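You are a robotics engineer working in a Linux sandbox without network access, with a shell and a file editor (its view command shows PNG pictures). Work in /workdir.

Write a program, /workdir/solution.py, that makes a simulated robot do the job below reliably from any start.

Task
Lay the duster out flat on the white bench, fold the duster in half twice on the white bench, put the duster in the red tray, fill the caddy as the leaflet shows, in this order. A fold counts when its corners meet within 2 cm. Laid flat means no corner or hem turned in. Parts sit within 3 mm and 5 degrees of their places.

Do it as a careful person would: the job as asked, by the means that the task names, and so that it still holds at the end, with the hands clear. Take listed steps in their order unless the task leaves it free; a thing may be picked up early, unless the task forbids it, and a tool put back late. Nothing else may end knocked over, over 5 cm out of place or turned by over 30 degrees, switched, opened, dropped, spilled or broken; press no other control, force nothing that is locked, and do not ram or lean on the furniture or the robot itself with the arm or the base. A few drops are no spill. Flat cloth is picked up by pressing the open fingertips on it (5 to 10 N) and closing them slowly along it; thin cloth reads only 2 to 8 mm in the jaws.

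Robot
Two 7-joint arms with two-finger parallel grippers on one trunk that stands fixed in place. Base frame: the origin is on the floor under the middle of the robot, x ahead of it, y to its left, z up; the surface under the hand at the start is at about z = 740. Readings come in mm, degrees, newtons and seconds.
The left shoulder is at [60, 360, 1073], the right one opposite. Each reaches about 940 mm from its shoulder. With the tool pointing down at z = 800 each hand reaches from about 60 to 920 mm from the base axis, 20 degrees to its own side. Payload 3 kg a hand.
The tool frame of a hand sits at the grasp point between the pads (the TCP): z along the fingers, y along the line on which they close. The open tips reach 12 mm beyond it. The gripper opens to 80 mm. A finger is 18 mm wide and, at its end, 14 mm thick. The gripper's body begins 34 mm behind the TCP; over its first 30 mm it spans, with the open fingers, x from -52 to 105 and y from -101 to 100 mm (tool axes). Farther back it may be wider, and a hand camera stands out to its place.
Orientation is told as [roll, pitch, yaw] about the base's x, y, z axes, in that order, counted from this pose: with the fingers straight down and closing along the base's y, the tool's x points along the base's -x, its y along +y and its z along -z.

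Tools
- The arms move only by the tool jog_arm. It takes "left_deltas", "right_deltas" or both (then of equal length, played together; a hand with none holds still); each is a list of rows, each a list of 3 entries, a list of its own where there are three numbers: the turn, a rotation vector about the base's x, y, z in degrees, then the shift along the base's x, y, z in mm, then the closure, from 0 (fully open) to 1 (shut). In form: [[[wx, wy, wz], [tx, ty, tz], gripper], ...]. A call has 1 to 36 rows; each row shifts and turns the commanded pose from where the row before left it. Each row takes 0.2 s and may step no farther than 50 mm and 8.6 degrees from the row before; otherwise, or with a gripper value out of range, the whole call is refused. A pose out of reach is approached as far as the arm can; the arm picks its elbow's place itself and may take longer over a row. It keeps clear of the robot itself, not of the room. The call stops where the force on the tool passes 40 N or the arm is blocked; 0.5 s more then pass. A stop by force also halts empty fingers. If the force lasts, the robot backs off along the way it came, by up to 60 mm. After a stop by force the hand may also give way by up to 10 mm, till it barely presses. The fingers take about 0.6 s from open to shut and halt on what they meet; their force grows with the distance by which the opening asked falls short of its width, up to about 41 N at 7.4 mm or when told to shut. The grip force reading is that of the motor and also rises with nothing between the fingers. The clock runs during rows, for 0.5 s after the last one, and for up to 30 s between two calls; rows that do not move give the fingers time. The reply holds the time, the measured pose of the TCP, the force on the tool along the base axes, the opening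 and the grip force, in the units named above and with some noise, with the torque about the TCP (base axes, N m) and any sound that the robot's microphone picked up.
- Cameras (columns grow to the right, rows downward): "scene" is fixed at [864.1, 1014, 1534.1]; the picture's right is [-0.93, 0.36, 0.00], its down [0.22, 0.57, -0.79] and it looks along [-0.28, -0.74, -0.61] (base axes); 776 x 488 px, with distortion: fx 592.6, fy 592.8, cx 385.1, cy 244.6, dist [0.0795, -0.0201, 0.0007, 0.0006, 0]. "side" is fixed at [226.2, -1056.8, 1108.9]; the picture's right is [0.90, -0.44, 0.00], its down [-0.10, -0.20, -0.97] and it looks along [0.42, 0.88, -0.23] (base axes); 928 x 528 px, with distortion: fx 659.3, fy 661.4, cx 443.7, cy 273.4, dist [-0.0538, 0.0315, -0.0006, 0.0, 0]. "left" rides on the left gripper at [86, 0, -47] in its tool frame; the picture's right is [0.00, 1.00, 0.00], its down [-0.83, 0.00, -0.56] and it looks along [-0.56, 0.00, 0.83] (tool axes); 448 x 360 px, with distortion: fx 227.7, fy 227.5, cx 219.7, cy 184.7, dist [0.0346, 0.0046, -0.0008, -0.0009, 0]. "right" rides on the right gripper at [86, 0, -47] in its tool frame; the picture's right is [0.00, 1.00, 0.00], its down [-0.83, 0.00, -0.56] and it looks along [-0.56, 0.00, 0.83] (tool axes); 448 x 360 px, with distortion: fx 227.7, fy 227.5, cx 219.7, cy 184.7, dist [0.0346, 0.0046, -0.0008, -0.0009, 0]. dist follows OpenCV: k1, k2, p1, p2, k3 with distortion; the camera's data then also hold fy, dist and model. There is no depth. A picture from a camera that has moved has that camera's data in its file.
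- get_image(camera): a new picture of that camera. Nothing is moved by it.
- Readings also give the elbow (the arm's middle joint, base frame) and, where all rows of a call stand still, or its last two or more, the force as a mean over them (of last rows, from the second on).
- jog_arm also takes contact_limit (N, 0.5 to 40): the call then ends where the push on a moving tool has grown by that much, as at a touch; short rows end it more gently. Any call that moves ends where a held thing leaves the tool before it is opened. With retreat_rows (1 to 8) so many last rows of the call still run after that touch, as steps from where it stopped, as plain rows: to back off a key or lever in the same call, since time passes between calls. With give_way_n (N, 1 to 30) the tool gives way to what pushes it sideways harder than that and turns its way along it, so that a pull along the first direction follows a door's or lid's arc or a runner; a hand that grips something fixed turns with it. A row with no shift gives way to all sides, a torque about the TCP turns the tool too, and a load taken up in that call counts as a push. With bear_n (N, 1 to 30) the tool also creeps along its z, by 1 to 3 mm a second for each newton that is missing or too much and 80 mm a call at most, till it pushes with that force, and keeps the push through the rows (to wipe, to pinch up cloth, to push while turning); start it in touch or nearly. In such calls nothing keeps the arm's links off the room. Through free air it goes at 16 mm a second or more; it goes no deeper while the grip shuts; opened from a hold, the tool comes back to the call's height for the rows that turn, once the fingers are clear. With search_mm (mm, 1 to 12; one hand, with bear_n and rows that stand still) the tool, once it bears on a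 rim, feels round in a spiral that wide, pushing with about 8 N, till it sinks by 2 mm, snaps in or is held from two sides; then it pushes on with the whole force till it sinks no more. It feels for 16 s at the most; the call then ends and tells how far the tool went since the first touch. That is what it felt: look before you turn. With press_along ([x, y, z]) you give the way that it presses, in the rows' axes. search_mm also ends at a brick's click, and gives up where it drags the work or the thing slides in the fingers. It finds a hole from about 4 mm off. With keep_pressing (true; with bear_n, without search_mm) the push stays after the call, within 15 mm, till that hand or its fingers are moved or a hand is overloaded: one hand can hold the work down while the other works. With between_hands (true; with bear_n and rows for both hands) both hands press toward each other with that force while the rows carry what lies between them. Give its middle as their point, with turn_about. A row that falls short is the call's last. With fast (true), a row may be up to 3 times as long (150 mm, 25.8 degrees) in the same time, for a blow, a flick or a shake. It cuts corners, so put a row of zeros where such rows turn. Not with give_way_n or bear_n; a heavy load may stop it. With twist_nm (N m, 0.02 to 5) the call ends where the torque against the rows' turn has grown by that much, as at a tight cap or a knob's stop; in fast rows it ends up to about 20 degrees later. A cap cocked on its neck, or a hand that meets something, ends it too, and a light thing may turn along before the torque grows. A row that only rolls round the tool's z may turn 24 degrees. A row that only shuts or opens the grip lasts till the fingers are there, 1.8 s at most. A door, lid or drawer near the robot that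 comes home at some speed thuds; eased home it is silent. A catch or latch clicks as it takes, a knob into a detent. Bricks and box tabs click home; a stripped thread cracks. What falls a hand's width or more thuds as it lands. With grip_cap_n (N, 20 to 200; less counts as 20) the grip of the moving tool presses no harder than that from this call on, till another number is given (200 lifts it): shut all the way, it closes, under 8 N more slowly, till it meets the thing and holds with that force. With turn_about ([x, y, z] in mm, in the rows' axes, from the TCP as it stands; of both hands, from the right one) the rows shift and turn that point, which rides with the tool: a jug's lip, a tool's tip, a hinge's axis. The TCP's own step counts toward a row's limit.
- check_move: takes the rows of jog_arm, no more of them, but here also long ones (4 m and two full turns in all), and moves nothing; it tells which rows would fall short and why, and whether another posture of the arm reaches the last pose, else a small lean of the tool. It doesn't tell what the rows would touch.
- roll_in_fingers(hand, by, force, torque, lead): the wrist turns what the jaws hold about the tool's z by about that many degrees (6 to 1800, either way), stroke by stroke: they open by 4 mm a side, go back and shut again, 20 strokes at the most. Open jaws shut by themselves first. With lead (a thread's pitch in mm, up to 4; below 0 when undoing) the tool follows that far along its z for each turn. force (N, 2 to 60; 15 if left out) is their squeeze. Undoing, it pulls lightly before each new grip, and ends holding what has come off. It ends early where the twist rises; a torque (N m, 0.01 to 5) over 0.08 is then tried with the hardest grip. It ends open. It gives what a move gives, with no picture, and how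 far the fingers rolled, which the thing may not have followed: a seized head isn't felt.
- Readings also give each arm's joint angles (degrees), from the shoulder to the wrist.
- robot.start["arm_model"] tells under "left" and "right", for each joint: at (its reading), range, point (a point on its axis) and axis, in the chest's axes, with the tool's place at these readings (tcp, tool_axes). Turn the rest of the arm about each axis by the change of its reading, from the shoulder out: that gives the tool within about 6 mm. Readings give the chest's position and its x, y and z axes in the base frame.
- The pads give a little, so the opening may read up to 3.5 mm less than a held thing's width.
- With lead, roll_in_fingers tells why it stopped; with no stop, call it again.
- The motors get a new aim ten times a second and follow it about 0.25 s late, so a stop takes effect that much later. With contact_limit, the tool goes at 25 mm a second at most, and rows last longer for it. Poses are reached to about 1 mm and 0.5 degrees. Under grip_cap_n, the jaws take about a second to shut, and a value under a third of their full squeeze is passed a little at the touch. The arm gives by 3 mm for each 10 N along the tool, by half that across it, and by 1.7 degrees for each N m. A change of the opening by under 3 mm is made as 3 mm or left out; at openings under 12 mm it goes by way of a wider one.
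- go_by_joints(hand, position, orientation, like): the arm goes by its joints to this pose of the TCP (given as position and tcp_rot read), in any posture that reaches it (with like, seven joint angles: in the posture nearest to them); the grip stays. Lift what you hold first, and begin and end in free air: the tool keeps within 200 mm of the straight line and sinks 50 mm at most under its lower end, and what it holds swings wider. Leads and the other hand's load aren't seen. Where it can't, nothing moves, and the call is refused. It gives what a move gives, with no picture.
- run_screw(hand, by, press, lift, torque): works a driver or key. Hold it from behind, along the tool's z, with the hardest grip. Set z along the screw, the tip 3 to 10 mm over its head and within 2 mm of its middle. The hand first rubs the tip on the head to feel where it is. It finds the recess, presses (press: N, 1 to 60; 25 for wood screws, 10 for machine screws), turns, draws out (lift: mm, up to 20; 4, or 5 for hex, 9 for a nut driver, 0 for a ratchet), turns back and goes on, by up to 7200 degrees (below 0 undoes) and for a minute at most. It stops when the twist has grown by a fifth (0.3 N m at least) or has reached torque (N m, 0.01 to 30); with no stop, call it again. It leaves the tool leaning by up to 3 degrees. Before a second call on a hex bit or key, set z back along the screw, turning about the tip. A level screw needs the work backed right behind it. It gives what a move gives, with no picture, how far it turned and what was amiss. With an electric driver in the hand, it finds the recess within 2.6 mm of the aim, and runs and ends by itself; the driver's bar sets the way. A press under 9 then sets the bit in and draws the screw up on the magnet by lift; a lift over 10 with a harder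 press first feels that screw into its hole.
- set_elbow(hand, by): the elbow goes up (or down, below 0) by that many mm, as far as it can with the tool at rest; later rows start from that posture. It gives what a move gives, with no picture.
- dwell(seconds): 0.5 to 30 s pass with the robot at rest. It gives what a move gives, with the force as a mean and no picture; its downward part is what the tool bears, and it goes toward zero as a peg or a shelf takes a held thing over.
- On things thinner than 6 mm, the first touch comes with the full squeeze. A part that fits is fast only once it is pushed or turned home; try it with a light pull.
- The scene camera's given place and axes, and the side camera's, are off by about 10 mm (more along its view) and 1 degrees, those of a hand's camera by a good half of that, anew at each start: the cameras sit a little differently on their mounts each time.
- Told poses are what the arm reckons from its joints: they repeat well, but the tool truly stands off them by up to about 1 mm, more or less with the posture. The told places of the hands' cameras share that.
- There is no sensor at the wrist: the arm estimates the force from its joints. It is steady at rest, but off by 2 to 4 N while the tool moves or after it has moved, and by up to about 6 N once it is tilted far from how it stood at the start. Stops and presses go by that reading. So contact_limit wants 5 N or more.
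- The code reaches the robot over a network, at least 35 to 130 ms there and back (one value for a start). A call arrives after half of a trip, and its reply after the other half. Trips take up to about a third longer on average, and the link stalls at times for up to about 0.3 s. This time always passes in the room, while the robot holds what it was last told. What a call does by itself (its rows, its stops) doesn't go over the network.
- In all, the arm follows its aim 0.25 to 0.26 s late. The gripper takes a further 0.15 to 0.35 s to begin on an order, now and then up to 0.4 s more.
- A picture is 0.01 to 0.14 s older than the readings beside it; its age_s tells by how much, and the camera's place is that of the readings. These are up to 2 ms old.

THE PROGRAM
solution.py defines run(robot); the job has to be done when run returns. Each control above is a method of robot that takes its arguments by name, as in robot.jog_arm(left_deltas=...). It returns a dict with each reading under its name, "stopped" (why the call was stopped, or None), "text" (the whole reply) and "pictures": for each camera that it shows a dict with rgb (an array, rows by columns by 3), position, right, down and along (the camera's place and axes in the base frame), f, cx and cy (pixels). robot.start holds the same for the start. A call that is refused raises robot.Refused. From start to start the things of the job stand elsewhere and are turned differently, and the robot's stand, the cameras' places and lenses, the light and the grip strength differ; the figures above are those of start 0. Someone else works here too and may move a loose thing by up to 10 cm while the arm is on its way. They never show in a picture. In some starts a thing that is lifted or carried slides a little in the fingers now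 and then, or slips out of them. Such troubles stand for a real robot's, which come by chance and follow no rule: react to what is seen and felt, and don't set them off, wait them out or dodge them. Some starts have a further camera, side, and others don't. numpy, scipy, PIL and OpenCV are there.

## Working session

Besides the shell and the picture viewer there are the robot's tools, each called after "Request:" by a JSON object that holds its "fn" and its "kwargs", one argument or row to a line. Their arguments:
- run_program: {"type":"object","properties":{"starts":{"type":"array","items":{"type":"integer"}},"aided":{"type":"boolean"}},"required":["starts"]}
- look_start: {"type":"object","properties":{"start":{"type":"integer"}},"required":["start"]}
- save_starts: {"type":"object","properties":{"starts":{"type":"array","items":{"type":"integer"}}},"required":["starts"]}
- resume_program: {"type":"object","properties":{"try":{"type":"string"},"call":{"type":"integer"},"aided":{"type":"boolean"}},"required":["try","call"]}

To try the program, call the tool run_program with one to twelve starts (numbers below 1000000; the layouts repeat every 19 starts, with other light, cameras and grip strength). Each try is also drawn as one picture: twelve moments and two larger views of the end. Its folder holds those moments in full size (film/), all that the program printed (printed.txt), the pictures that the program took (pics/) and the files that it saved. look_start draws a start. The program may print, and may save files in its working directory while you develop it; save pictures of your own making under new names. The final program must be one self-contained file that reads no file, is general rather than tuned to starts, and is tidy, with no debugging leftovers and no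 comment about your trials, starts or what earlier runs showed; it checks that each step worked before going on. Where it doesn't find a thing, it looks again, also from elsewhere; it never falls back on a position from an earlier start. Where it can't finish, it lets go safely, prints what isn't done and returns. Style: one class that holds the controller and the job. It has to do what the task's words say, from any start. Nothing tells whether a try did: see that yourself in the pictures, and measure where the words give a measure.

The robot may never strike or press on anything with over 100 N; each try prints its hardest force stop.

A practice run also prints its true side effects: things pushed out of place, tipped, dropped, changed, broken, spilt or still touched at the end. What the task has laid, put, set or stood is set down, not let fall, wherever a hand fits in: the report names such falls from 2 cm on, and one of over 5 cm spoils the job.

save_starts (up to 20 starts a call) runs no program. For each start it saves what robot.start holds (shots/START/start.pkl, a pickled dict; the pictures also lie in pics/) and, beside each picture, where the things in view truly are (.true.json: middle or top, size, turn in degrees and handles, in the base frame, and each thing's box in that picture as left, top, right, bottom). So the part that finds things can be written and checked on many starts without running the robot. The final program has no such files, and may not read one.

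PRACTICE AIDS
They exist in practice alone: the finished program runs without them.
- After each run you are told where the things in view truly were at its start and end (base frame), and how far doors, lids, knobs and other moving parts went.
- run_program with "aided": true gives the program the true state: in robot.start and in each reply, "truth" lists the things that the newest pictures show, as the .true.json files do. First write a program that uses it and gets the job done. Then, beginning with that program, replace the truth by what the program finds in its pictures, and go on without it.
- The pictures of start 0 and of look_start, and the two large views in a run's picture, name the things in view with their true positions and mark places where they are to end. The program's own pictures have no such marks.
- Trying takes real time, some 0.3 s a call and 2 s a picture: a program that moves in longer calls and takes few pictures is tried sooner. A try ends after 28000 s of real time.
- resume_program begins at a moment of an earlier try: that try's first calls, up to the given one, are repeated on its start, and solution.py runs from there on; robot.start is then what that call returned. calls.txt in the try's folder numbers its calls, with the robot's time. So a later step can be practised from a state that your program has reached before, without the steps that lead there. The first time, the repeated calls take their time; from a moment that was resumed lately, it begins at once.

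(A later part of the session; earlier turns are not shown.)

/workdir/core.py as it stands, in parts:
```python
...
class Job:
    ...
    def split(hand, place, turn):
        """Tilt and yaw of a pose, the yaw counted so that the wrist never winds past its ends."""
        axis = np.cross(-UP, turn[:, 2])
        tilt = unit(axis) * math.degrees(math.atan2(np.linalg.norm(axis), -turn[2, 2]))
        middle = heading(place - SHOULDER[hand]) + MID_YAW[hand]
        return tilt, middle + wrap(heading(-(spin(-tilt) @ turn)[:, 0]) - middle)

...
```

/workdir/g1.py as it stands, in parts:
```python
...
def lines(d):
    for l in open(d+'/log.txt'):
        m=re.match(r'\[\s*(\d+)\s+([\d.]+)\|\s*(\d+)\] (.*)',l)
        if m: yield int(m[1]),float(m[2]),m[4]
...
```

```bash
cd /workdir; awk '/draw_in/{f=1} f' runs/048_start98/log.txt | grep -v "joints\|press\|NOREACH" | cut -c1-210 | sed -n 12,130p
```

```text
[510 944.7|2449] caddy [662.5 286.3   6.7] [0.88 0.83 0.81 0.96 0.81 0.8 ] [-0.1 -1.3 -5.5 -0.6  0.1 -0.6]
[510 944.7|2449] seated {'loupe': (False, 0.01), 'can': (False, 0.25), 'tube': (False, 0.06), 'bottle': (False, 0.01), 'pot': (False, 0.0), 'block': (False, 0.0), 'brush': (False, 0.0)}
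[510 944.7|2450] part block True [476. 509.  90.] 0.73 0.73 err [-0.   3.7 11. ]
[510 944.7|2450] part pot True [443. 399.   0.] 0.71 0.71 err [ -1.    0.5 -61. ]
[510 944.7|2450] part brush True [574.  62.  38.] 0.65 0.65 err [ 1.1 -0.7  5.8]
[510 944.7|2450] part tube True [424. 261.   0.] 0.64 0.64 err [  1.1   0.6 -47. ]
[510 944.7|2450] part loupe True [429.  62.   0.] 0.63 0.63 err [ -0.1   1.3 -71. ]
[510 944.7|2450] part bottle True [449. 201.   0.] 0.54 0.54 err [-0.7 -0.8 89. ]
[510 944.7|2450] part can True [561. 438.   0.] 0.46 0.46 err [ 0.2  5.2 34. ]
[514 953.1|2461] take loupe 165 0 0.51 [ -0.5   0.7 -14.5] [0.84] err [-0.2  2.2 53.1]
[517 957.9|2466] gripped 29.5 [-0.6, 0.5, -1.1]
[519 961.2|2476] caddy 165 [0.6 0.6 0. ] [1.] err [ 1.   1.  -0.2] pocket err [0.9 1.3]
[521 966.5|2484] STOP stopped in row 7 (left hand): the force on the tool changed by as much as was asked; the c [587. 243. 816.] [-0.2, -0.2, -1.1]
[522 975.8|2501] STOP stopped in row 3 (left hand): it sank and bears again, or is held from two sides; the comm [588. 241. 792.] [0.0, 0.6, -0.5]
[522 975.8|2501] searched [-0.2 -2.9  0.6] time: 975.8
left_position: [588.2, 241.0, 791.6]
left_tcp_rot: [0.3, -0.6, -14.2]
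left_wrist_force: [0.0, 0.6, -0.5]
left_mean force: [-2.88, -0.5, 5.01]
left_torque: [-0.21, 0.07, 0.15]
left_grip_wid
[523 976.8|2503] STOP stopped in row 2 (left hand): the force on the tool changed by as much as was asked; the c [588. 241. 792.] [-0.1, 0.7, -0.6]
[523 976.8|2503] seat loupe [-0.3 -2.9  0.6] [-0.1, 0.7, -0.6] 29.5
[525 979.8|2506] PUT loupe True True 17.5
[529 982.7|2511] take can 195 0 0.47 [-1.   1.   7.3] [0.73] err [-0.4  0.6 -2.6]
[532 987.1|2516] gripped 29.5 [0.5, 0.9, 4.6]
[534 989.8|2523] caddy 195 [-0.9 -1.   0.5] [1.] err [0.1 1.  0.2] pocket err [0.3 0.9]
[537 996.6|2532] STOP stopped in row 9 (left hand): the force on the tool changed by as much as was asked; the c [640. 248. 843.] [-0.8, -0.2, 0.6]
[537 996.6|2532] seat can [ 0.4 -0.3  2.4] [-0.8, -0.2, 0.6] 29.5
[539 999.1|2535] PUT can True True 17.5
[543 1001.9|2541] take tube 180 0 0.42 [  -1.2    1.2 -146.6] [0.79] err [-0.1  1.6 52.8]
[546 1006.3|2546] gripped 26.6 [-0.2, -0.4, 0.1]
[548 1009.9|2554] caddy 180 [-0.3  0.4  0. ] [0.98] err [-0.2  1.4  0.2] pocket err [-0.   1.5]
[551 1018.9|2569] STOP stopped in row 9 (left hand): the force on the tool changed by as much as was asked; the c [688. 256. 835.] [0.6, 0.5, -0.1]
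[551 1018.9|2569] seat tube [-0.7  0.1 -0.4] [0.6, 0.5, -0.1] 26.3
[553 1021.6|2571] PUT tube True True 17.5
[557 1024.8|2577] take bottle 180 0 0.62 [-1.2  0.4  1.7] [0.77] err [ -0.5   1.1 -84. ]
[560 1029.7|2583] gripped 34.6 [0.0, 1.5, 6.0]
[562 1032.7|2586] PUT bottle True False 17.5
[568 1040.6|2602] hunt [657. 287.   8.] 0.65
[574 1053.3|2622] caddy [662.2 285.2   7.3] [0.99 0.67 0.82 0.99 0.62 0.85] [-0.1 -1.3 -5.5 -0.6  0.1 -0.6]
[574 1053.3|2622] seated {'loupe': (True, 0.68), 'can': (True, 0.53), 'tube': (True, 0.68), 'bottle': (False, 0.01), 'pot': (False, 0.0), 'block': (False, 0.0), 'brush': (False, 0.0)}
[574 1053.3|2623] part block True [476. 509.  88.] 0.73 0.73 err [-0.   3.7  8.6]
[574 1053.3|2624] part pot True [439. 402.   0.] 0.71 0.71 err [ -4.9   3.5 -61. ]
[574 1053.3|2624] part brush True [573.  62.  49.] 0.66 0.66 err [ 0.2 -0.7 17.2]
[578 1064.1|2638] part bottle True [453. 206.   0.] 0.56 0.62 err [ 0.9  1.3 87. ]
[582 1068.8|2648] take bottle 180 0 0.62 [-0.6  0.   4.6] [0.77] err [-1.2  0.7 88.2]
[585 1072.9|2652] gripped 21.6 [-3.0, 1.2, 12.3]
[587 1076.6|2660] caddy 180 [ 0.   0.9 -0.1] [1.] err [0.2 1.1 0.2] pocket err [0.3 1.4]
[590 1085.1|2672] STOP stopped in row 8 (left hand): the force on the tool changed by as much as was asked; the c [742. 262. 843.] [-0.5, 1.5, -0.6]
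[590 1085.1|2672] seat bottle [ 0.5 -0.3  4.7] [-0.5, 1.5, -0.6] 21.6
[592 1087.6|2674] PUT bottle True True 17.5
[596 1091.3|2681] take pot 120 10 0.81 [0.2 0.9 5.4] [0.88] err [  1.1   0.5 -60.7]
[599 1096.2|2686] gripped 44.3 [0.1, -1.0, -0.2]
[600 1097.5|2688] STOP stopped in row 4 (left hand): the held thing left the tool; the commanded pose is now the  [445. 400. 876.] [0.3, -0.2, -0.9]
[602 1100.0|2690] PUT pot True False 16.5
[608 1107.5|2706] hunt [657. 289.   7.] 0.62
[614 1120.3|2726] caddy [662.  285.7   7.3] [0.97 0.63 0.78 0.96 0.65 0.79] [-0.1 -1.3 -5.5 -0.6  0.1 -0.6]
[614 1120.3|2726] seated {'loupe': (True, 0.0), 'can': (True, 0.19), 'tube': (True, 0.01), 'bottle': (True, 0.01), 'pot': (False, 0.0), 'block': (False, 0.0), 'brush': (False, 0.0)}
[614 1120.3|2730] part block True [476. 510.  88.] 0.73 0.73 err [-0.   4.6  9.2]
[618 1132.8|2747] part pot True [450. 398.   0.] 0.71 0.59 err [  7.2   2.3 -57. ]
[618 1132.8|2747] part brush True [574.  63.  24.] 0.66 0.66 err [ 1.1 -0.4 -8. ]
[622 1141.3|2760] part tube False [843. 465.  73.] 0.41 0.41 err [154.9 211.5  26.2]
[626 1149.3|2774] part loupe False [535. -95. 324.] 0.39 0.36 err [ -53.2 -336.6   72. ]
[630 1157.3|2788] part bottle True [639.  97.   0.] 0.16 0.32 err [-102.8 -164.6   85. ]
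[631 1157.3|2790] stand_up [ 547. -103.  757.] [-0.28  0.2  -0.94] [429.  91. 757.] [ 0.24  0.24 -0.94]
[635 1172.0|2803] gripped 0.0
[638 1180.0|2811] PUT loupe False False 8.11
[640 1186.0|2817] left unwound [30.0, -30.0, -9.0, 147.0, -5.0, 63.0, -66.0]
[646 1193.5|2833] hunt [657. 287.   7.] 0.64
[652 1206.3|2852] caddy [662.2 285.6   7.3] [0.97 0.67 0.79 0.94 0.62 0.8 ] [-0.1 -1.3 -5.5 -0.6  0.1 -0.6]
[652 1206.3|2852] seated {'loupe': (False, 0.0), 'can': (True, 0.19), 'tube': (False, 0.01), 'bottle': (False, 0.01), 'pot': (False, 0.0), 'block': (False, 0.0), 'brush': (False, 0.0)}
[652 1206.3|2856] part block True [475. 509.  86.] 0.73 0.73 err [-0.9  3.7  7.4]
[656 1218.7|2873] part pot True [450. 400.   0.] 0.72 0.59 err [  7.2   4.1 -57. ]
[656 1218.7|2873] part brush True [574.  63.  41.] 0.65 0.65 err [ 1.1 -0.4  9.4]
[660 1226.7|2886] part loupe False [614. 189.  24.] 0.4 0.38 err [ 26.  -52.8 -48. ]
[664 1234.5|2898] part tube False [712. 382.   6.] 0.29 0.47 err [ 24.4 128.4 -41. ]
[680 1267.3|2952] part bottle True [ 470. -226.    0.] 0.17 0.22 err [-272.  -487.7   85. ]
[684 1272.6|2961] take block 169.537192312777 0 0.85 [ 0.   1.2 -1. ] [1.] err [ 0.4  1.6 -0.4]
[687 1277.4|2967] gripped 41.0 [-1.0, -0.6, 0.0]
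[689 1281.0|2976] caddy 97.34435540683656 [ 0.9 -0.1 -0. ] [0.89] err [1.2 0.5 0.3] pocket err [-129.3  -84.4]
[690 1282.9|2980] STOP stopped in row 4 (left hand): the force on the tool changed by as much as was asked; the c [598. 243. 864.] [-1.4, 1.0, 0.5]
[691 1284.0|2982] STOP stopped in row 3 (left hand): the force on the tool changed by as much as was asked; the c [598. 243. 864.] [-0.3, 0.9, 0.0]
[692 1301.2|3021] searched [-4.4 -0.3 66.5] time: 1301.2
left_position: [593.7, 242.6, 864.5]
left_tcp_rot: [0.8, -0.2, -80.4]
left_wrist_force: [0.5, -1.5, 7.8]
left_mean force: [-1.36, 0.26, 7.08]
left_torque: [-0.23, -0.45, -0.04]
left_grip_
[692 1301.2|3021] seat block [-4.4 -0.3 66.5] [0.5, -1.5, 7.8] 41.0
[694 1306.0|3030] STOP stopped in row 5 (left hand): the force on the tool changed by as much as was asked; the c [476. 507. 794.] [-1.2, 0.7, 1.0]
[696 1309.1|3034] PUT block True False 16.89839302578383
[702 1318.7|3050] hunt [657. 287.   7.] 0.62
[708 1331.4|3070] caddy [662.4 285.7   7.3] [0.95 0.66 0.8  0.99 0.65 0.82] [-0.1 -1.3 -5.5 -0.6  0.1 -0.6]
[708 1331.4|3070] seated {'loupe': (False, 0.0), 'can': (True, 0.19), 'tube': (False, 0.01), 'bottle': (False, 0.01), 'pot': (False, 0.0), 'block': (False, 0.0), 'brush': (False, 0.0)}
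[712 1345.2|3091] part block True [477. 508.  77.] 0.73 0.84 err [ 1.2  2.4 -3.2]
[716 1353.4|3102] part pot True [449. 402.   0.] 0.71 0.58 err [  6.3   6.2 -57. ]
[716 1353.4|3102] part brush True [573.  63.  49.] 0.65 0.65 err [ 0.2 -0.4 17.2]
[720 1361.3|3113] part loupe False [536. -90. 329.] 0.38 0.33 err [ -52.  -331.5   77.4]
[724 1369.2|3125] part tube False [711. 384.   6.] 0.3 0.47 err [ 22.9 129.6 -41. ]
[740 1401.6|3174] part bottle True [463.  20.   0.] 0.16 0.24 err [-278.6 -242.3   85. ]
[741 1401.6|3175] stand_up [549. -97. 757.] [-0.29  0.17 -0.94] [429.  91. 757.] [ 0.24  0.24 -0.94]
[745 1415.6|3187] gripped 0.0
[748 1424.0|3194] PUT loupe False False 8.056
[754 1431.4|3208] hunt [657. 287.   8.] 0.64
[760 1444.2|3224] caddy [662.4 285.6   7.3] [0.94 0.67 0.77 0.97 0.61 0.79] [-0.1 -1.3 -5.5 -0.6  0.1 -0.6]
[760 1444.2|3224] seated {'loupe': (False, 0.01), 'can': (True, 0.17), 'tube': (False, 0.0), 'bottle': (False, 0.01), 'pot': (False, 0.0), 'block': (False, 0.0), 'brush': (False, 0.0)}
[764 1457.9|3243] part block True [477. 510.  79.] 0.73 0.84 err [ 1.2  4.2 -1.4]
[768 1466.1|3253] part pot True [450. 402.   0.] 0.7 0.6 err [  6.9   5.6 -57. ]
[768 1466.1|3253] part brush True [574.  63.  24.] 0.66 0.66 err [ 1.1 -0.4 -8. ]
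[772 1474.3|3265] part loupe False [540. -96. 334.] 0.4 0.34 err [ -48.1 -337.5   81.6]
[776 1482.6|3277] part tube False [599. 168.  34.] 0.29 0.4 err [-89.  -85.5 -12.8]
[792 1515.8|3320] part bottle True [ 473. -225.    0.] 0.16 0.22 err [-269.  -486.5   85. ]
[793 1515.8|3321] stand_up [ 553. -102.  757.] [-0.31  0.15 -0.94] [429.  91. 757.] [ 0.24  0.24 -0.94]
[797 1529.4|3331] gripped 0.0
[800 1537.2|3337] PUT loupe False False 8.014
[806 1544.6|3350] hunt [657. 287.   9.] 0.62
[812 1557.3|3366] caddy [662.  285.9   7.4] [0.91 0.64 0.84 0.97 0.54 0.7 ] [-0.1 -1.3 -5.5 -0.6  0.1 -0.6]
```

```bash
cd /workdir; python3 g1.py 048 1 | cut -c1-250; for s in 95 98 110; do grep -A14 "draw_in" runs/048_start$s/log.txt | grep -E "draw_in|sheet|TRUE|pinched" | cut -c1-200| head -4;  grep -B22 "draw_in" runs/048_start$s/log.txt | grep "\] tray" | tail -1; done
```

```text
 102  269 in 11 p 12 op 50 lean 6 hinge side 0.0 sh  -5 e0 7 w[2.5, 5.7] | e 330 1 0.0 False true 27 f 1
 103  467 in 11 p 12 op 50 lean 6 hinge side 0.0 sh  -9 e0 13 w[2.5, 4.6] | e 332 1 0.0 False true 21 f 1
 103  481 in 14 p 12 op 50 lean 6 hinge side 0.0 sh  11 e0 21 w[3.5, 3.9] | e 67 | e 75 2 0.0 False true 75 f 0
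 103  686 in 11 p 12 op 50 lean 6 hinge side 0.0 sh  -1 e0 19 w[2.0, 10.8] | e 334 1 0.0 False true 13 f 1
 103  701 in 14 p 12 op 50 lean 6 hinge side 0.0 sh   5 e0 13 w[2.9, 11.8] | e 318 1 0.0 False true 5 f 2
 103  716 in 17 p 12 op 50 lean 6 hinge side 0.0 sh  -6 e0 5 w[2.8, 3.1] | e 287 DO ends 
 103  849 in 11 p 12 op 50 lean 6 hinge side 0.0 sh  -5 e0 11 w[3.2, 4.9]
 105  727 in 11 p 12 op 50 lean 6 hinge side 0.0 sh  -1 e0 13 w[3.6, 3.6] | e 9 | e 8 2 0.0 True true 8 f 0
 106  309 in 11 p 12 op 50 lean 6 hinge side 0.0 sh  -9 e0 8 w[8.7, 4.7] | e 30 | e 27 2 0.0 False true 27 f 0
 106  571 in 11 p 12 op 50 lean 6 hinge side 0.0 sh  -4 e0 17 w[2.2, 2.8] | e 326 1 0.0 False true 40 f 1
 106  685 in 11 p 12 op 50 lean 6 hinge side 0.5 sh  -7 e0 4 w[1.9, 2.2] | e 331 1 0.0 False true 7 f 1
 106  699 in 14 p 12 op 50 lean 6 hinge side 0.5 sh   5 e0 7 w[3.1, 2.5] | e 328 1 0.0 False true 3 f 2
 106  715 in 17 p 12 op 50 lean 6 hinge side 0.5 sh   6 e0 3 w[2.5, 2.8] | e 322 1 0.0 False true 18 f 3
 106  730 in 20 p 12 op 50 lean 6 hinge side 0.5 sh   7 e0 18 w[2.8, 1.9] | e 309 1 0.0 False true 17 f 4
 110  198 in 11 p 12 op 50 lean 6 hinge side 0.0 sh  -8 e0 11 w[2.5, 3.4] | e 331 1 0.0 False true 23 f 1
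 110  447 in 11 p 12 op 50 lean 6 hinge side 0.5 sh   1 e0 16 w[3.4, 12.9] | e 16 | e 12 2 0.0 False true 12 f 0
 112  530 in 11 p 12 op 50 lean 6 hinge side 0.0 sh   3 e0 13 w[2.4, 2.4] | e 329 1 0.0 False true 11 f 1
 112  546 in 14 p 12 op 50 lean 6 hinge side 0.0 sh  -1 e0 11 w[2.4, 2.4] | e 332 1 0.0 True true 6 f 2
 112  563 in 17 p 12 op 50 lean 6 hinge side 0.0 sh   0 e0 6 w[2.4, 2.4] | e 334 1 0.0 True true 5 f 3
 112  579 in 20 p 12 op 50 lean 6 hinge side 0.0 sh   8 e0 5 w[2.8, 2.1] | e 340 1 0.0 False true 18 f 4
 113  692 in 11 p 12 op 50 lean 6 hinge side 0.5 sh  -3 e0 10 w[2.6, 3.1] | e 326 1 0.0 True true 11 f 1
 113  706 in 14 p 12 op 50 lean 6 hinge side 0.5 sh   7 e0 11 w[2.6, 3.3] | e 325 1 0.0 False true 13 f 2
 113  720 in 17 p 12 op 50 lean 6 hinge side 0.5 sh   8 e0 13 w[2.6, 3.3] | e 313 1 0.0 False true 13 f 3
 113  734 in 20 p 12 op 50 lean 6 hinge side 0.5 sh   2 e0 13 w[3.3, 3.3] | e 32 | e 27 2 0.0 True true 27 f 0
  95  168 in 11 p 12 op 50 lean 6 hinge side 0.0 sh  -3 e0 3 w[2.7, 4.4] | e 330 1 0.0 False true 7 f 1
  95  182 in 14 p 12 op 50 lean 6 hinge side 0.0 sh  13 e0 7 w[3.8, 4.6] | e 17 | e 9 2 0.0 False true 9 f 0
  97  206 in 11 p 12 op 50 lean 6 hinge side 0.0 sh  -2 e0 13 w[2.4, 10.4] | e 335 1 0.0 True true 27 f 1
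  97  412 in 11 p 12 op 50 lean 6 hinge side 0.0 sh  -5 e0 18 w[2.4, 1.8] | e 329 1 0.0 False true 31 f 1
  97  558 in 11 p 12 op 50 lean 6 hinge side 0.0 sh  -5 e0 11 w[12.0, 7.2] set_down
  98  415 in 11 p 12 op 50 lean 6 hinge side 0.5 sh  -7 e0 6 w[4.7, 13.3] | e 15 | e 7 2 0.0 True true 7 f 0
[243 457.4|1279] draw_in [ 528. -242.    0.] ((260, 855), (120, 855), (35, 798), (0, 774))
[249 468.2|1316] pinched {'right': 3.6} ()
[255 480.1|1384] TRUE [[606, -303, 745], [610, -301, 760], [603, -303, 754], [607, -304, 747]] top 777.0 open 0.25
[255 480.1|1384] sheet [[596, -469], [760, -469], [767, -307], [602, -302]] folds 2 [-1. -3.  0.  2.] [3.4 8.6 1.9 3. ] shear 5 creases 90
[230 435.0|1245] tray [ 6.772e+02 -3.931e+02  1.000e-01] err [-1.8 -0.1  0.1]
[474 883.0|2312] draw_in [ 554. -339.    0.] ((260, 855), (120, 855), (35, 798), (0, 774))
[480 893.8|2341] pinched {'right': 5.0} ()
[486 904.9|2385] TRUE [[637, -381, 753], [635, -382, 754], [645, -384, 758], [642, -379, 750]] top 762.0 open 0.26
[486 904.9|2385] sheet [[636, -379], [615, -543], [775, -572], [803, -409]] folds 2 [-0. -2. -0.  4.] [2.2 2.4 3.6 2.1] shear 7 creases 2
[463 869.0|2290] tray [ 7.019e+02 -4.924e+02 -4.000e-01] err [-0.1  0.6 -0.4]
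[503 969.9|2698] draw_in [ 553. -343.    0.] ((260, 855), (120, 855), (35, 798), (0, 774))
[510 981.7|2733] pinched {'right': 6.3} ()
[516 993.2|2797] TRUE [[646, -380, 751], [639, -380, 753], [650, -386, 753], [650, -379, 750]] top 768.0 open 0.26
[516 993.2|2797] sheet [[640, -380], [615, -543], [777, -574], [808, -412]] folds 2 [-0.  0.  0.  6.] [3.  2.  5.6 3.3] shear 5 creases 0
[492 955.1|2674] tray [ 701.7 -496.3   -1.2] err [-0.3 -1.3 -0.2]
```

```bash
cd /workdir; cat > h6.py <<'E'
import sys,glob,ast,re,numpy as np
from g1 import lines
for d in sorted(glob.glob('runs/048_*')):
    L=list(lines(d)); st=d.split('start')[1]; f=None
    for i,(n,t,s) in enumerate(L):
        if s.startswith('TRUE'): c0=np.array(ast.literal_eval(s[5:s.index(' top')]),float)
        if s.startswith('FOLDING'): f=int(s[8]); cb=c0; info=s[10:20]
        if s.startswith('STAGE placed') and f==1:
            a=ast.literal_eval('['+s[13:].replace('] [','], [')+']'); c=np.array(a[0],float); h=np.array(a[1],float)
            k=np.argsort(cb[:,0]); near=sorted(k[:2],key=lambda q:cb[q,2]); far=sorted(k[2:],key=lambda q:-cb[q,2]); o=near+far
            T=[np.array(ast.literal_eval(x[5:x.index(' top')]),float) for _,_,x in L[i:] if x.startswith('TRUE')][:2]
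            print(st,n,info,'slide',(c[near[0]]-cb[near[0]])[:2],'before L2',(cb[o[1]]-cb[o[0]])[:2],'L3-L4',(cb[o[2]]-cb[o[3]])[:2],'hand-L1',(h[0]-c[near[0]])[:2],'held',[(c[q]-h[0]).tolist() for q in far])
            for x in T: print('       ',[(x[q]-x[o[0]]).tolist() for q in o[1:]])
E
python3 h6.py | sed 's/\.0//g'
```

```text
103 493 inset 14 p slide [ 4. -2.] before L2 [ 2. 12.] L3-L4 [-19.   8.] hand-L1 [34.  3.] held [[0, -2, 5], [5, 11, -13]]
        [[4, 15, 2], [-6, 5, 11], [61, 12, 7]]
        [[5, 14, 1], [-8, 12, 6], [67, 8, 7]]
105 739 inset 11 p slide [ 2. -2.] before L2 [-3.  5.] L3-L4 [  9. -10.] hand-L1 [ 34. -11.] held [[3, 6, -10], [3, 14, -12]]
        [[-3, 4, 1], [2, -4, 11], [2, 4, 19]]
        [[-3, 4, 1], [-5, -1, 10], [-6, 5, 12]]
106 322 inset 11 p slide [ 1. -4.] before L2 [3. 7.] L3-L4 [-7.  3.] hand-L1 [38. -3.] held [[3, 13, 7], [4, 14, -17]]
        [[4, 7, -1], [10, 14, 18], [28, 12, 22]]
        [[4, 7, -1], [2, 15, 8], [25, 9, 17]]
110 459 inset 11 p slide [ 4. -5.] before L2 [-2.  1.] L3-L4 [ 10. -13.] hand-L1 [ 31. -11.] held [[1, -1, -1], [0, 12, 0]]
        [[-2, 0, 3], [8, 3, 6], [-8, 5, 7]]
        [[-2, -1, 2], [-3, 4, 6], [-11, 5, 4]]
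113 747 inset 20 p slide [1. 0.] before L2 [6. 1.] L3-L4 [ -9. -10.] hand-L1 [49. -7.] held [[3, -5, -10], [2, 12, -12]]
        [[6, 2, 13], [32, -4, 10], [13, 7, 19]]
        [[4, 4, 12], [27, 5, 6], [7, 9, 12]]
95 194 inset 14 p slide [ 2. -2.] before L2 [ 3. -1.] L3-L4 [-6.  4.] hand-L1 [41. -3.] held [[0, 18, -7], [2, 13, -14]]
        [[2, -1, 2], [0, 3, 18], [17, 3, 22]]
        [[2, -1, 2], [-5, 4, 11], [4, 7, 15]]
98 428 inset 11 p slide [ 3. -2.] before L2 [-4.  1.] L3-L4 [-6.  2.] hand-L1 [31. -9.] held [[0, 0, 7], [5, 9, -14]]
        [[-5, 0, 2], [-3, -1, 10], [10, 0, 16]]
        [[-4, 1, 4], [-6, 3, 5], [0, 3, 10]]
```

```bash
cd /workdir; cat > h7.py <<'E'
import sys,glob,ast,re,numpy as np
from g1 import lines
for d in sorted(glob.glob('runs/048_*')):
    L=list(lines(d)); st=d.split('start')[1]
    for i,(n,t,s) in enumerate(L):
        if s.startswith('TRUE'): c0=np.array(ast.literal_eval(s[5:s.index(' top')]),float); op=float(s.split()[-1])
        if s.startswith('DO'):
            dd=np.linalg.norm(c0[:,None,:2]-c0[:,:2],axis=2)+999*np.eye(4)
            if dd.min(1).max()<70 and dd[dd<900].max()>280 and op<0.58:
                w=[x for _,_,x in L[i:] if x.startswith('pinched')][0]; T=[x for _,_,x in L[i:] if x.startswith('TRUE')]
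                print(st,n,s[3:100],w[8:],'->',T[0].split()[-1] if T else '', 'err %.0f'%dd.min(1).max())
E
python3 h7.py | sed 's/\.0\b//g'
```

```text
100 502 ends 385 [([420, -19], 40, 0), ([760, -161], 40, 0)] lean 20 {'left': 2.4, 'right': 0} [] -> 0.49 err 16
100 514 ends 386 [([422, -5], 40, 0), ([741, -192], 40, 0)] lean 20 {'left': 2.6, 'right': 2.2} [] -> 0.35 err 18
100 700 ends 381 [([545, 5], 40, 0), ([411, -334], 40, 0)] lean 20 {'left': 3.5, 'right': 3.7} [] -> 0.34 err 51
102 283 ends 374 [([676, -73], 40, 0), ([369, -259], 40, 0)] lean 10 {'left': 2.5, 'right': 3.2} [] -> 0.67 err 27
102 373 hem 52 [([368, -64], 13, 34), ([359, -395], 13, 34)] lean 10 {'left': 4.2, 'right': 0} [] -> 0.51 err 64
102 386 hem 53 [([365, -65], 13, 10), ([368, -399], 13, 10)] lean 10 {'left': 0, 'right': 1.9} ['left', 'right'] -> 0.51 err 64
102 398 hem 39 [([360, -71], 13, 34), ([381, -400], 13, 34)] lean 10 {'left': 0, 'right': 3.9} [] -> 0.49 err 61
102 410 hem 20 [([367, -77], 13, 34), ([390, -387], 13, 34)] lean 10 {'left': 0, 'right': 10.8} [] -> 0.49 err 58
102 427 edge 324 [([375, -77], 20, 15), ([384, -336], 20, 15)] lean 10 {'left': 0, 'right': 0} ['left', 'right'] -> 0.51 err 64
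102 440 hem 28 [([372, -77], 13, 10), ([396, -406], 13, 10)] lean 10 {'left': 0, 'right': 0} ['left', 'right'] -> 0.5 err 63
102 637 hem 30 [([351, -83], 13, 34), ([325, -416], 13, 34)] lean 10 {'left': 4.1, 'right': 2.7} [] -> 0.45 err 54
102 821 hem 26 [([330, -97], 13, 10), ([345, -421], 13, 10)] lean 10 {'left': 2.4, 'right': 2.5} ['left', 'right'] -> 0.98 err 36
103 252 hem 39 [([405, -22], 13, 34), ([404, -357], 13, 34)] lean 10 {'left': 2.5, 'right': 2.7} [] -> 0.84 err 16
103 360 hem 46 [([408, 8], 13, 34), ([396, -326], 13, 34)] lean 10 {'left': 2.7, 'right': 2.7} [] -> 0.91 err 22
103 730 ends 360 [([429, -27], 40, 0), ([749, -154], 40, 0)] lean 10 {'left': 2.5, 'right': 2.5} [] -> 0.63 err 25
105 373 hem 25 [([410, -32], 13, 10), ([420, -351], 13, 10)] lean 10 {'left': 2.5, 'right': 2.7} ['left', 'right'] -> 0.55 err 33
106 585 ends 369 [([385, -242], 40, 0), ([711, -105], 40, 0)] lean 10 {'left': 2.8, 'right': 2.8} [] -> 0.65 err 40
106 745 edge 336 [([367, -124], 20, 15), ([650, -32], 20, 15)] lean 10 {'left': 4, 'right': 9.9} ['left', 'right'] -> 0.48 err 17
106 759 edge 377 [([371, -132], 20, 15), ([668, -38], 20, 15)] lean 10 {'left': 4, 'right': 3.4} ['left', 'right'] -> 0.49 err 16
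110 211 ends 376 [([370, -91], 40, 0), ([713, -199], 40, 0)] lean 10 {'left': 4.3, 'right': 0} [] -> 0.49 err 23
110 224 ends 375 [([372, -85], 40, 0), ([709, -219], 40, 0)] lean 10 {'left': 2.9, 'right': 0} [] -> 0.48 err 14
110 236 ends 380 [([377, -71], 40, 0), ([694, -252], 40, 0)] lean 10 {'left': 3.3, 'right': 3.1} [] -> 0.35 err 13
112 304 hem 17 [([358, -101], 13, 34), ([332, -438], 13, 34)] lean 10 {'left': 3.1, 'right': 2.8} [] -> 0.52 err 20
112 594 hem 18 [([299, -132], 13, 34), ([296, -453], 13, 34)] lean 10 {'left': 8.8, 'right': 5.9} [] -> 0.52 err 18
112 821 hem 34 [([322, -138], 13, 10), ([326, -470], 13, 10)] lean 10 {'left': 8.8, 'right': 0} ['left', 'right'] -> 0.5 err 24
112 836 edge 354 [([315, -142], 20, 9), ([323, -466], 20, 9)] lean 10 {'left': 8.4, 'right': 2.4} ['left', 'right'] -> 0.5 err 26
97 221 edge 337 [([338, -148], 20, 9), ([657, -71], 20, 9)] lean 10 {'left': 2.6, 'right': 1.8} ['left', 'right'] -> 1 err 27
97 278 edge 351 [([353, -103], 20, 6), ([354, -429], 20, 6)] lean 10 {'left': 2.6, 'right': 0} ['left', 'right'] -> 0.5 err 23
97 291 edge 307 [([349, -98], 20, 9), ([353, -426], 20, 9)] lean 10 {'left': 2.6, 'right': 2.4} ['left', 'right'] -> 0.96 err 31
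97 427 ends 372 [([672, -100], 40, 0), ([362, -276], 40, 0)] lean 10 {'left': 2.6, 'right': 3} [] -> 0.65 err 31
98 171 hem 23 [([375, -93], 13, 34), ([374, -421], 13, 34)] lean 10 {'left': 2.9, 'right': 3.6} [] -> 0.51 err 15
98 253 hem 40 [([347, -128], 13, 34), ([369, -453], 13, 34)] lean 10 {'left': 3.2, 'right': 3.6} [] -> 0.51 err 20
98 267 hem 39 [([594, -85], 13, 10), ([580, -430], 13, 10)] lean 10 {'left': 13, 'right': 13} ['left', 'right'] -> 0.52 err 53
```

```bash
cd /workdir; cat > h8.py <<'E'
import sys,glob,ast,re,numpy as np
from g1 import lines
R=[]
for d in sorted(glob.glob('runs/%s_*'%sys.argv[1])):
    L=list(lines(d)); st=d.split('start')[1]
    for i,(n,t,s) in enumerate(L):
        if s.startswith('sheet'): last=s
        if s.startswith('square_up'):
            nx=[x for _,_,x in L[i:] if x.startswith('sheet')]
            did=any(x.startswith('press') for _,_,x in L[i:i+4])
            if nx: R.append((s.split()[2],int(s.split()[1]),nx[0].split('shear')[1].split()[0],did,st,last[last.index('folds'):last.index('shear')],nx[0][nx[0].index('folds'):nx[0].index('shear')]))
for r in sorted(R): print(*r)
E
python3 h8.py 048; python3 g1.py 048 0 | cut -c1-150
```

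```text
0.3 -17 -2 True 100 folds 0 [ 3. -2. -7. -2.] [2.5 4.3 2.8 3.3]  folds 0 [3. 0. 1. 1.] [2.3 3.5 2.3 2.4] 
0.3 -14 -4 True 95 folds 0 [ -3. -10.  -4.   2.] [4.3 3.7 6.  6.2]  folds 0 [-1. -9. -3.  4.] [3.1 3.5 6.2 4.5] 
0.3 -12 2 True 105 folds 0 [ 2. -8. -6.  2.] [4.4 2.8 2.  4.6]  folds 0 [-0. -4. -1.  3.] [1.8 3.  4.2 2.4] 
0.3 -11 4 True 102 folds 0 [-2. -8. -1. -6.] [2.7 6.6 2.7 4.8]  folds 0 [-2. -7. -1. -6.] [2.  6.4 2.  3.6] 
0.3 -10 0 True 102 folds 0 [ 2. -7. -5. -3.] [5.3 5.4 4.8 2.8]  folds 0 [ 3. -2. -3. -2.] [2.9 4.1 5.1 2.4] 
0.3 -8 0 True 112 folds 0 [-1. -5. -8. -5.] [12.5  4.5  4.5  1.8]  folds 0 [ 1. -4. -7. -2.] [12.9  3.5  3.9  1.8] 
0.3 -7 0 True 110 folds 0 [-3. -5. -5. -2.] [4.5 4.7 2.9 2.6]  folds 0 [-1. -2. -4. -2.] [3.7 4.4 2.9 3.1] 
0.3 -7 1 True 102 folds 0 [-2. -6. -5.  1.] [ 5.4  3.2 17.9  3. ]  folds 0 [-1. -4. -3.  3.] [ 5.7  3.1 17.8  3.2] 
0.3 17 4 True 112 folds 0 [ -9. -14.   1.  -2.] [ 8.3 26.9  8.3  6.5]  folds 0 [-6. -9.  2.  1.] [ 5.4 25.9  7.9  6.3] 
0.3 30 -11 True 102 folds 0 [ -3.  -3.  -2. -24.] [4.2 5.6 5.1 4.4]  folds 0 [-2. -8. -1. -6.] [2.7 6.6 2.7 4.8] 
0.5 -22 21 False 100 folds 0 [ -9. -16. -11.  -2.] [4.8 3.3 4.5 3.3]  folds 0 [ -2.  -9. -16. -11.] [3.3 4.8 4.1 4.7] 
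0.5 -11 4 True 103 folds 0 [ -0. -12.  -6.   2.] [5.5 2.5 2.9 4.7]  folds 0 [-1. -4. -1.  4.] [3.2 2.5 3.5 3. ] 
0.5 -11 5 True 100 folds 0 [ -6. -12.  -3.  -5.] [2.4 5.5 2.8 4. ]  folds 0 [-0. -8.  2.  1.] [4.1 6.2 2.5 2.6] 
0.5 -10 4 True 97 folds 0 [ 1. -5. -9. -6.] [3.4 1.3 5.2 5.8]  folds 0 [ 4. -0. -3. -3.] [4.3 1.7 3.6 5. ] 
0.5 9 -10 True 97 folds 0 [  4.  -3. -10.  -8.] [5.3 2.6 4.4 3.3]  folds 0 [ 1. -5. -9. -6.] [3.4 1.3 5.2 5.8] 
0.5 21 -22 False 100 folds 0 [ -2.  -9. -16. -11.] [3.7 4.7 3.3 5.2]  folds 0 [ -9. -16. -11.  -2.] [4.8 3.3 4.5 3.3] 
 100  456 in 7 p 8 op 50 lean 0 low side 0.0 sh   5 w[2.4, 2.0] | [[-2,0,2],[-11,-1,8]] | [[4,3,0],[-1,2,14]] 1 0.0 False true 5 f 0
 100  664 in 4 p 8 op 36 lean 0 over side 0.5 sh   7 w[2.4, 2.0] | [[-27,6,2],[50,4,8]] | [[-1,6,0],[44,26,16]] 1 0.0 False true 51 f 0
 102  220 in 4 p 8 op 50 lean 4 low side 0.0 sh   0 w[1.9, 2.5] | [[-1,0,1],[3,11,8]] | [[-2,1,1],[-2,7,7]] 1 0.0 True true 7 f 0
 102  335 in 4 p 8 op 50 lean 4 over side 0.0 sh   4 w[2.5, 2.0] | [[42,-8,5],[60,-8,5]] | [[53,-5,5],[64,-4,3]] 1 0.0 False true 64 f 0
 102  600 in 7 p 8 op 50 lean 4 hinge side 0.5 sh  -1 w[2.6, 2.7] | [[40,-28,13],[22,1,15]] | [[47,-26,7],[1,17,19]] 1 0.0 False true 54 f 0
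 102  785 in 4 p 8 op 50 lean 4 hinge side 0.0 sh  -2 w[2.2, 2.5] | [[-8,6,1],[-22,24,13]] | [[-12,5,2],[-30,19,10]] 1 0.0 False true 36 f 0
 102  846 in 4 p 8 op 50 lean 4 hinge side 0.0 sh  -1
 103  217 in 4 p 8 op 50 lean 4 hinge side 0.0 sh   2 w[1.8, 2.4] | [[-3,-19,10],[-2,-2,13]] | [[-4,-15,10],[-8,-4,5]] 1 0.0 True true 16 f 0
 103  326 in 4 p 8 op 50 lean 10 low side 0.5 sh -12 w[2.5, 2.4] | [[14,7,18],[-17,7,10]] | [[6,9,10],[-20,9,3]] 1 0.0 False true 22 f 0
 103  417 in 4 p 8 op 50 lean 10 hinge side 0.0 sh  -7 w[2.4, 2.4] | [[1,2,17],[-9,0,15]] | [[-4,2,12],[-13,2,11]] 1 0.0 True true 13 f 0
 103  641 in 4 p 8 op 50 lean 10 low side 0.0 sh   4 w[2.1, 2.7] | [[12,15,1],[15,4,23]] | [[16,11,0],[2,0,19]] 1 0.0 False true 19 f 0
 103  806 in 4 p 8 op 50 lean 10 hinge side 0.0 sh  -5 w[2.4, 2.5] | [[7,-13,16],[-8,0,13]] | [[-3,-12,14],[-12,4,4]] 1 0.0 False true 13 f 0
 105  339 in 4 p 8 op 50 lean 10 over side 0.5 sh   2 w[2.0, 2.7] | [[-13,-29,10],[-2,-2,12]] | [[-24,-23,8],[-6,-6,8]] 1 0.0 False true 33 f 0
 105  683 in 4 p 8 op 50 lean 10 over side 0.0 sh   3 w[2.7, 2.1] | [[-11,-15,1],[-3,-1,4]] | [[13,11,4],[-5,-4,1]] 1 0.0 False true 17 f 0
 106  267 in 4 p 8 op 50 lean 10 low side 0.0 sh  -2 w[1.9, 1.9] | [[3,18,0],[7,-4,1]] | [[6,9,0],[-7,3,0]] 1 0.0 True true 11 f 0
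 106  530 in 4 p 8 op 50 lean 10 over side 0.0 sh  -5 w[2.2, 2.5] | [[-16,-5,8],[7,8,18]] | [[-16,-4,7],[-5,2,17]] 1 0.0 True true 16 f 0
 106  638 in 4 p 8 op 50 lean 10 hinge side 0.5 sh   3 w[2.2, 1.9] | [[-4,2,0],[-8,4,1]] | [[2,-3,2],[3,-4,1]] 1 0.0 True true 5 f 0
 110  151 in 4 p 8 op 50 lean 10 low side 0.0 sh   0 w[2.1, 1.9] | [[10,6,1],[-1,10,2]] | [[10,5,1],[-1,7,1]] 1 0.0 True true 11 f 0
 110  400 in 4 p 8 op 50 lean 10 hinge side 0.5 sh   0 w[1.9, 1.9] | [[14,16,5],[4,2,7]] | [[14,9,4],[-1,-2,3]] 1 0.0 True true 17 f 0
 112  269 in 7 p 8 op 50 lean 10 over side 0.0 sh   0 w[1.8, 1.8] | [[13,-11,3],[-7,-18,10]] | [[12,-8,1],[-7,-19,6]] 1 0.0 False true 20 f 0
 112  414 in 4 p 8 op 50 lean 4 over side 0.0 sh  -1 w[1.8, 0.0] | [[312,1,0],[-325,-7,5]] | [[320,7,0],[-321,-7,5]] DO hem 8
 112  482 in 4 p 8 op 36 lean 4 over side 0.0 sh  -5 w[1.8, 1.8] | [[12,-1,1],[12,22,23]] | [[12,3,5],[-6,6,15]] 1 0.0 True true 12 f 0
 112  787 in 4 p 8 op 36 lean 4 hinge side 0.0 sh   5 w[1.8, 1.8] | [[4,0,9],[-11,23,12]] | [[2,5,7],[-19,14,10]] 1 0.0 False true 24 f 0
 113  651 in 4 p 8 op 50 lean 10 hinge side 0.5 sh  -2 w[2.4, 2.2] | [[-6,1,9],[9,13,15]] | [[-11,-3,1],[-3,4,14]] 1 0.0 False true 11 f 0
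  95  122 in 4 p 8 op 50 lean 10 low side 0.0 sh  -4 w[2.5, 2.1] | [[-8,-5,7],[4,4,2]] | [[-10,-6,4],[-5,2,0]] 1 0.0 True true 12 f 0
  97  160 in 4 p 8 op 50 lean 10 low side 0.0 sh  -1 w[1.8, 1.8] | [[9,-4,3],[-5,11,4]] | [[8,3,5],[-6,8,2]] 1 0.0 True true 10 f 0
  97  244 in 4 p 8 op 50 lean 4 low side 0.5 sh  -3 w[2.0, 2.0] | [[-3,-27,12],[-3,-1,12]] | [[-15,-18,10],[-5,-5,2]] 1 0.0 False true 23 f 0
  97  369 in 4 p 8 op 50 lean 4 hinge side 0.0 sh   4 w[2.2, 1.8] | [[-11,2,6],[14,-15,2]] | [[-15,-3,2],[17,-9,2]] 1 0.0 True true 19 f 0
  97  512 in 4 p 8 op 50 lean 4 hinge side 0.0 sh  -6 w[2.6, 1.8] | [[3,9,0],[-6,3,0]] | [[4,7,0],[9,-5,2]] 1 0.0 True true 10 f 0
  98  135 in 4 p 8 op 50 lean 4 over side 0.0 sh  -3 w[2.5, 1.8] | [[-13,2,7],[-11,16,6]] | [[-13,1,2],[-11,10,1]] 1 0.0 False true 15 f 0
  98  217 in 4 p 8 op 50 lean 10 over side 0.5 sh  -1 w[2.2, 1.8] | [[-9,-4,11],[15,-7,4]] | [[18,8,1],[19,-5,3]] 1 0.0 True true 20 f 0
  98  368 in 4 p 8 op 50 lean 10 hinge side 0.5 sh   0 w[2.2, 2.5] | [[3,-8,16],[-1,-5,6]] | [[-4,-8,13],[-1,-5,4]] 1 0.0 True true 9 f 0
```

```bash
cd /workdir; grep -h -B3 "VERDICT 2" runs/048_start*/log.txt | grep -E "sheet|VERDICT" | cut -c16-170; echo; grep -h -B1 "VERDICT 1.*fumbles 0" runs/048_start*/log.txt | grep -E "sheet|VERDICT" | paste - - | sed 's/\[[ 0-9.|]*\] //g; s/sheet.*folds 1//' | awk '{print $(NF-2), $0}' | sort -n | cut -c1-130
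```

```text
] sheet [[408, -19], [417, -184], [575, -193], [588, -26]] folds 2 [ 0. -7.  2. 14.] [7.9 6.4 3.  3.4] shear 8 creases 900
] VERDICT 2 0.0 False true 75 fumbles 0
9] sheet [[409, -9], [417, -176], [582, -172], [583, -7]] folds 2 [2. 0. 0. 9.] [3.1 7.9 2.7 2.8] shear 2 creases 162
9] VERDICT 2 0.0 True true 8 fumbles 0
] sheet [[352, -61], [359, -231], [526, -218], [519, -52]] folds 2 [5. 3. 1. 2.] [4.4 9.9 2.4 2. ] shear -5 creases 208
] VERDICT 2 0.0 False true 27 fumbles 0
] sheet [[362, -50], [367, -219], [532, -213], [531, -47]] folds 2 [ 5. -0.  1.  5.] [2.9 9.  2.4 2.2] shear -2 creases 0
] VERDICT 2 0.0 False true 12 fumbles 0
] sheet [[640, -380], [615, -543], [777, -574], [808, -412]] folds 2 [-0.  0.  0.  6.] [3.  2.  5.6 3.3] shear 5 creases 0
] VERDICT 2 4.0 True true 13 fumbles 0
0] sheet [[424, -8], [434, -175], [598, -167], [594, -2]] folds 2 [ 2. -1.  0.  5.] [3.  3.6 3.4 2.4] shear 1 creases 280
0] VERDICT 2 0.0 True true 27 fumbles 0
] sheet [[313, -76], [345, -242], [507, -210], [482, -47]] folds 2 [ 5. -0. -0.  6.] [3.4 8.6 2.8 2.6] shear -2 creases 118
] VERDICT 2 0.0 False true 9 fumbles 0
] sheet [[596, -469], [760, -469], [767, -307], [602, -302]] folds 2 [-1. -3.  0.  2.] [3.4 8.6 1.9 3. ] shear 5 creases 90
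] VERDICT 2 4.0 False true 7 fumbles 0
] sheet [[532, -85], [363, -97], [378, -261], [542, -251]] folds 2 [ 5. -0. -0.  1.] [2.2 1.5 1.4 2.2] shear -2 creases 51
] VERDICT 2 0.0 True true 7 fumbles 0
] sheet [[636, -379], [615, -543], [775, -572], [803, -409]] folds 2 [-0. -2. -0.  4.] [2.2 2.4 3.6 2.1] shear 7 creases 2
] VERDICT 2 4.0 True true 10 fumbles 0

5  [ 5. -1.  2. -1.] shear -1 creases 0	VERDICT 1 0.0 True true 5 fumbles 0
5  [-4. -7.  4.  2.] shear -3 creases 0	VERDICT 1 0.0 False true 5 fumbles 0
7  [ 0. -2.  2. -2.] shear -1 creases 0	VERDICT 1 0.0 True true 7 fumbles 0
9  [ 1. -2.  3.  0.] shear -3 creases 0	VERDICT 1 0.0 True true 9 fumbles 0
10  [ 2. -1.  4. -0.] shear 1 creases 0	VERDICT 1 0.0 True true 10 fumbles 0
10  [-1. -2.  7. -0.] shear 6 creases 0	VERDICT 1 0.0 True true 10 fumbles 0
11  [ 0.  1.  3. -2.] shear -5 creases 0	VERDICT 1 0.0 True true 11 fumbles 0
11  [ 2. -3.  3. -0.] shear -3 creases 0	VERDICT 1 0.0 True true 11 fumbles 0
11  [-2. -3.  4.  2.] shear 2 creases 0	VERDICT 1 0.0 False true 11 fumbles 0
12  [ 4. -2.  4.  3.] shear 1 creases 0	VERDICT 1 0.0 True true 12 fumbles 0
12  [-3. -1.  5.  0.] shear -1 creases 0	VERDICT 1 0.0 True true 12 fumbles 0
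13  [-0.  2.  5.  1.] shear -3 creases 0	VERDICT 1 0.0 True true 13 fumbles 0
13  [-3. -4.  3.  0.] shear -2 creases 0	VERDICT 1 0.0 False true 13 fumbles 0
15  [-1. -1.  6. -2.] shear 0 creases 0	VERDICT 1 0.0 False true 15 fumbles 0
16  [-1. -0.  4.  4.] shear 4 creases 0	VERDICT 1 0.0 True true 16 fumbles 0
16  [-1. -4. -4. -1.] shear 1 creases 0	VERDICT 1 0.0 True true 16 fumbles 0
17  [ 1. -1.  2. -2.] shear 4 creases 0	VERDICT 1 0.0 True true 17 fumbles 0
17  [ 1. -1.  6.  2.] shear 4 creases 0	VERDICT 1 0.0 False true 17 fumbles 0
19  [ 3. -2.  2.  3.] shear 3 creases 0	VERDICT 1 0.0 False true 19 fumbles 0
19  [-0. -0.  5.  2.] shear 0 creases 0	VERDICT 1 0.0 True true 19 fumbles 0
20  [ 3. -2.  3. -0.] shear 0 creases 0	VERDICT 1 0.0 False true 20 fumbles 0
20  [-2.  0.  8.  2.] shear 5 creases 0	VERDICT 1 0.0 True true 20 fumbles 0
22  [ 7.  3.  2. -1.] shear -3 creases 0	VERDICT 1 0.0 False true 22 fumbles 0
23  [ 4. -1.  4.  0.] shear 6 creases 0	VERDICT 1 0.0 False true 23 fumbles 0
24  [ 6. -0.  1. -1.] shear -2 creases 0	VERDICT 1 0.0 False true 24 fumbles 0
33  [ 4. -5.  3.  3.] shear 4 creases 0	VERDICT 1 0.0 False true 33 fumbles 0
36  [ 2.  7.  3. -4.] shear -3 creases 0	VERDICT 1 0.0 False true 36 fumbles 0
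51  [ -6. -15.   6. -16.] shear -6 creases 1898	VERDICT 1 0.0 False true 51 fumbles 0
54  [ -0. -19.  -2. -12.] shear 3 creases 1403	VERDICT 1 0.0 False true 54 fumbles 0
64  [-3. -2. -0. -6.] shear -8 creases 969	VERDICT 1 0.0 False true 64 fumbles 0
```

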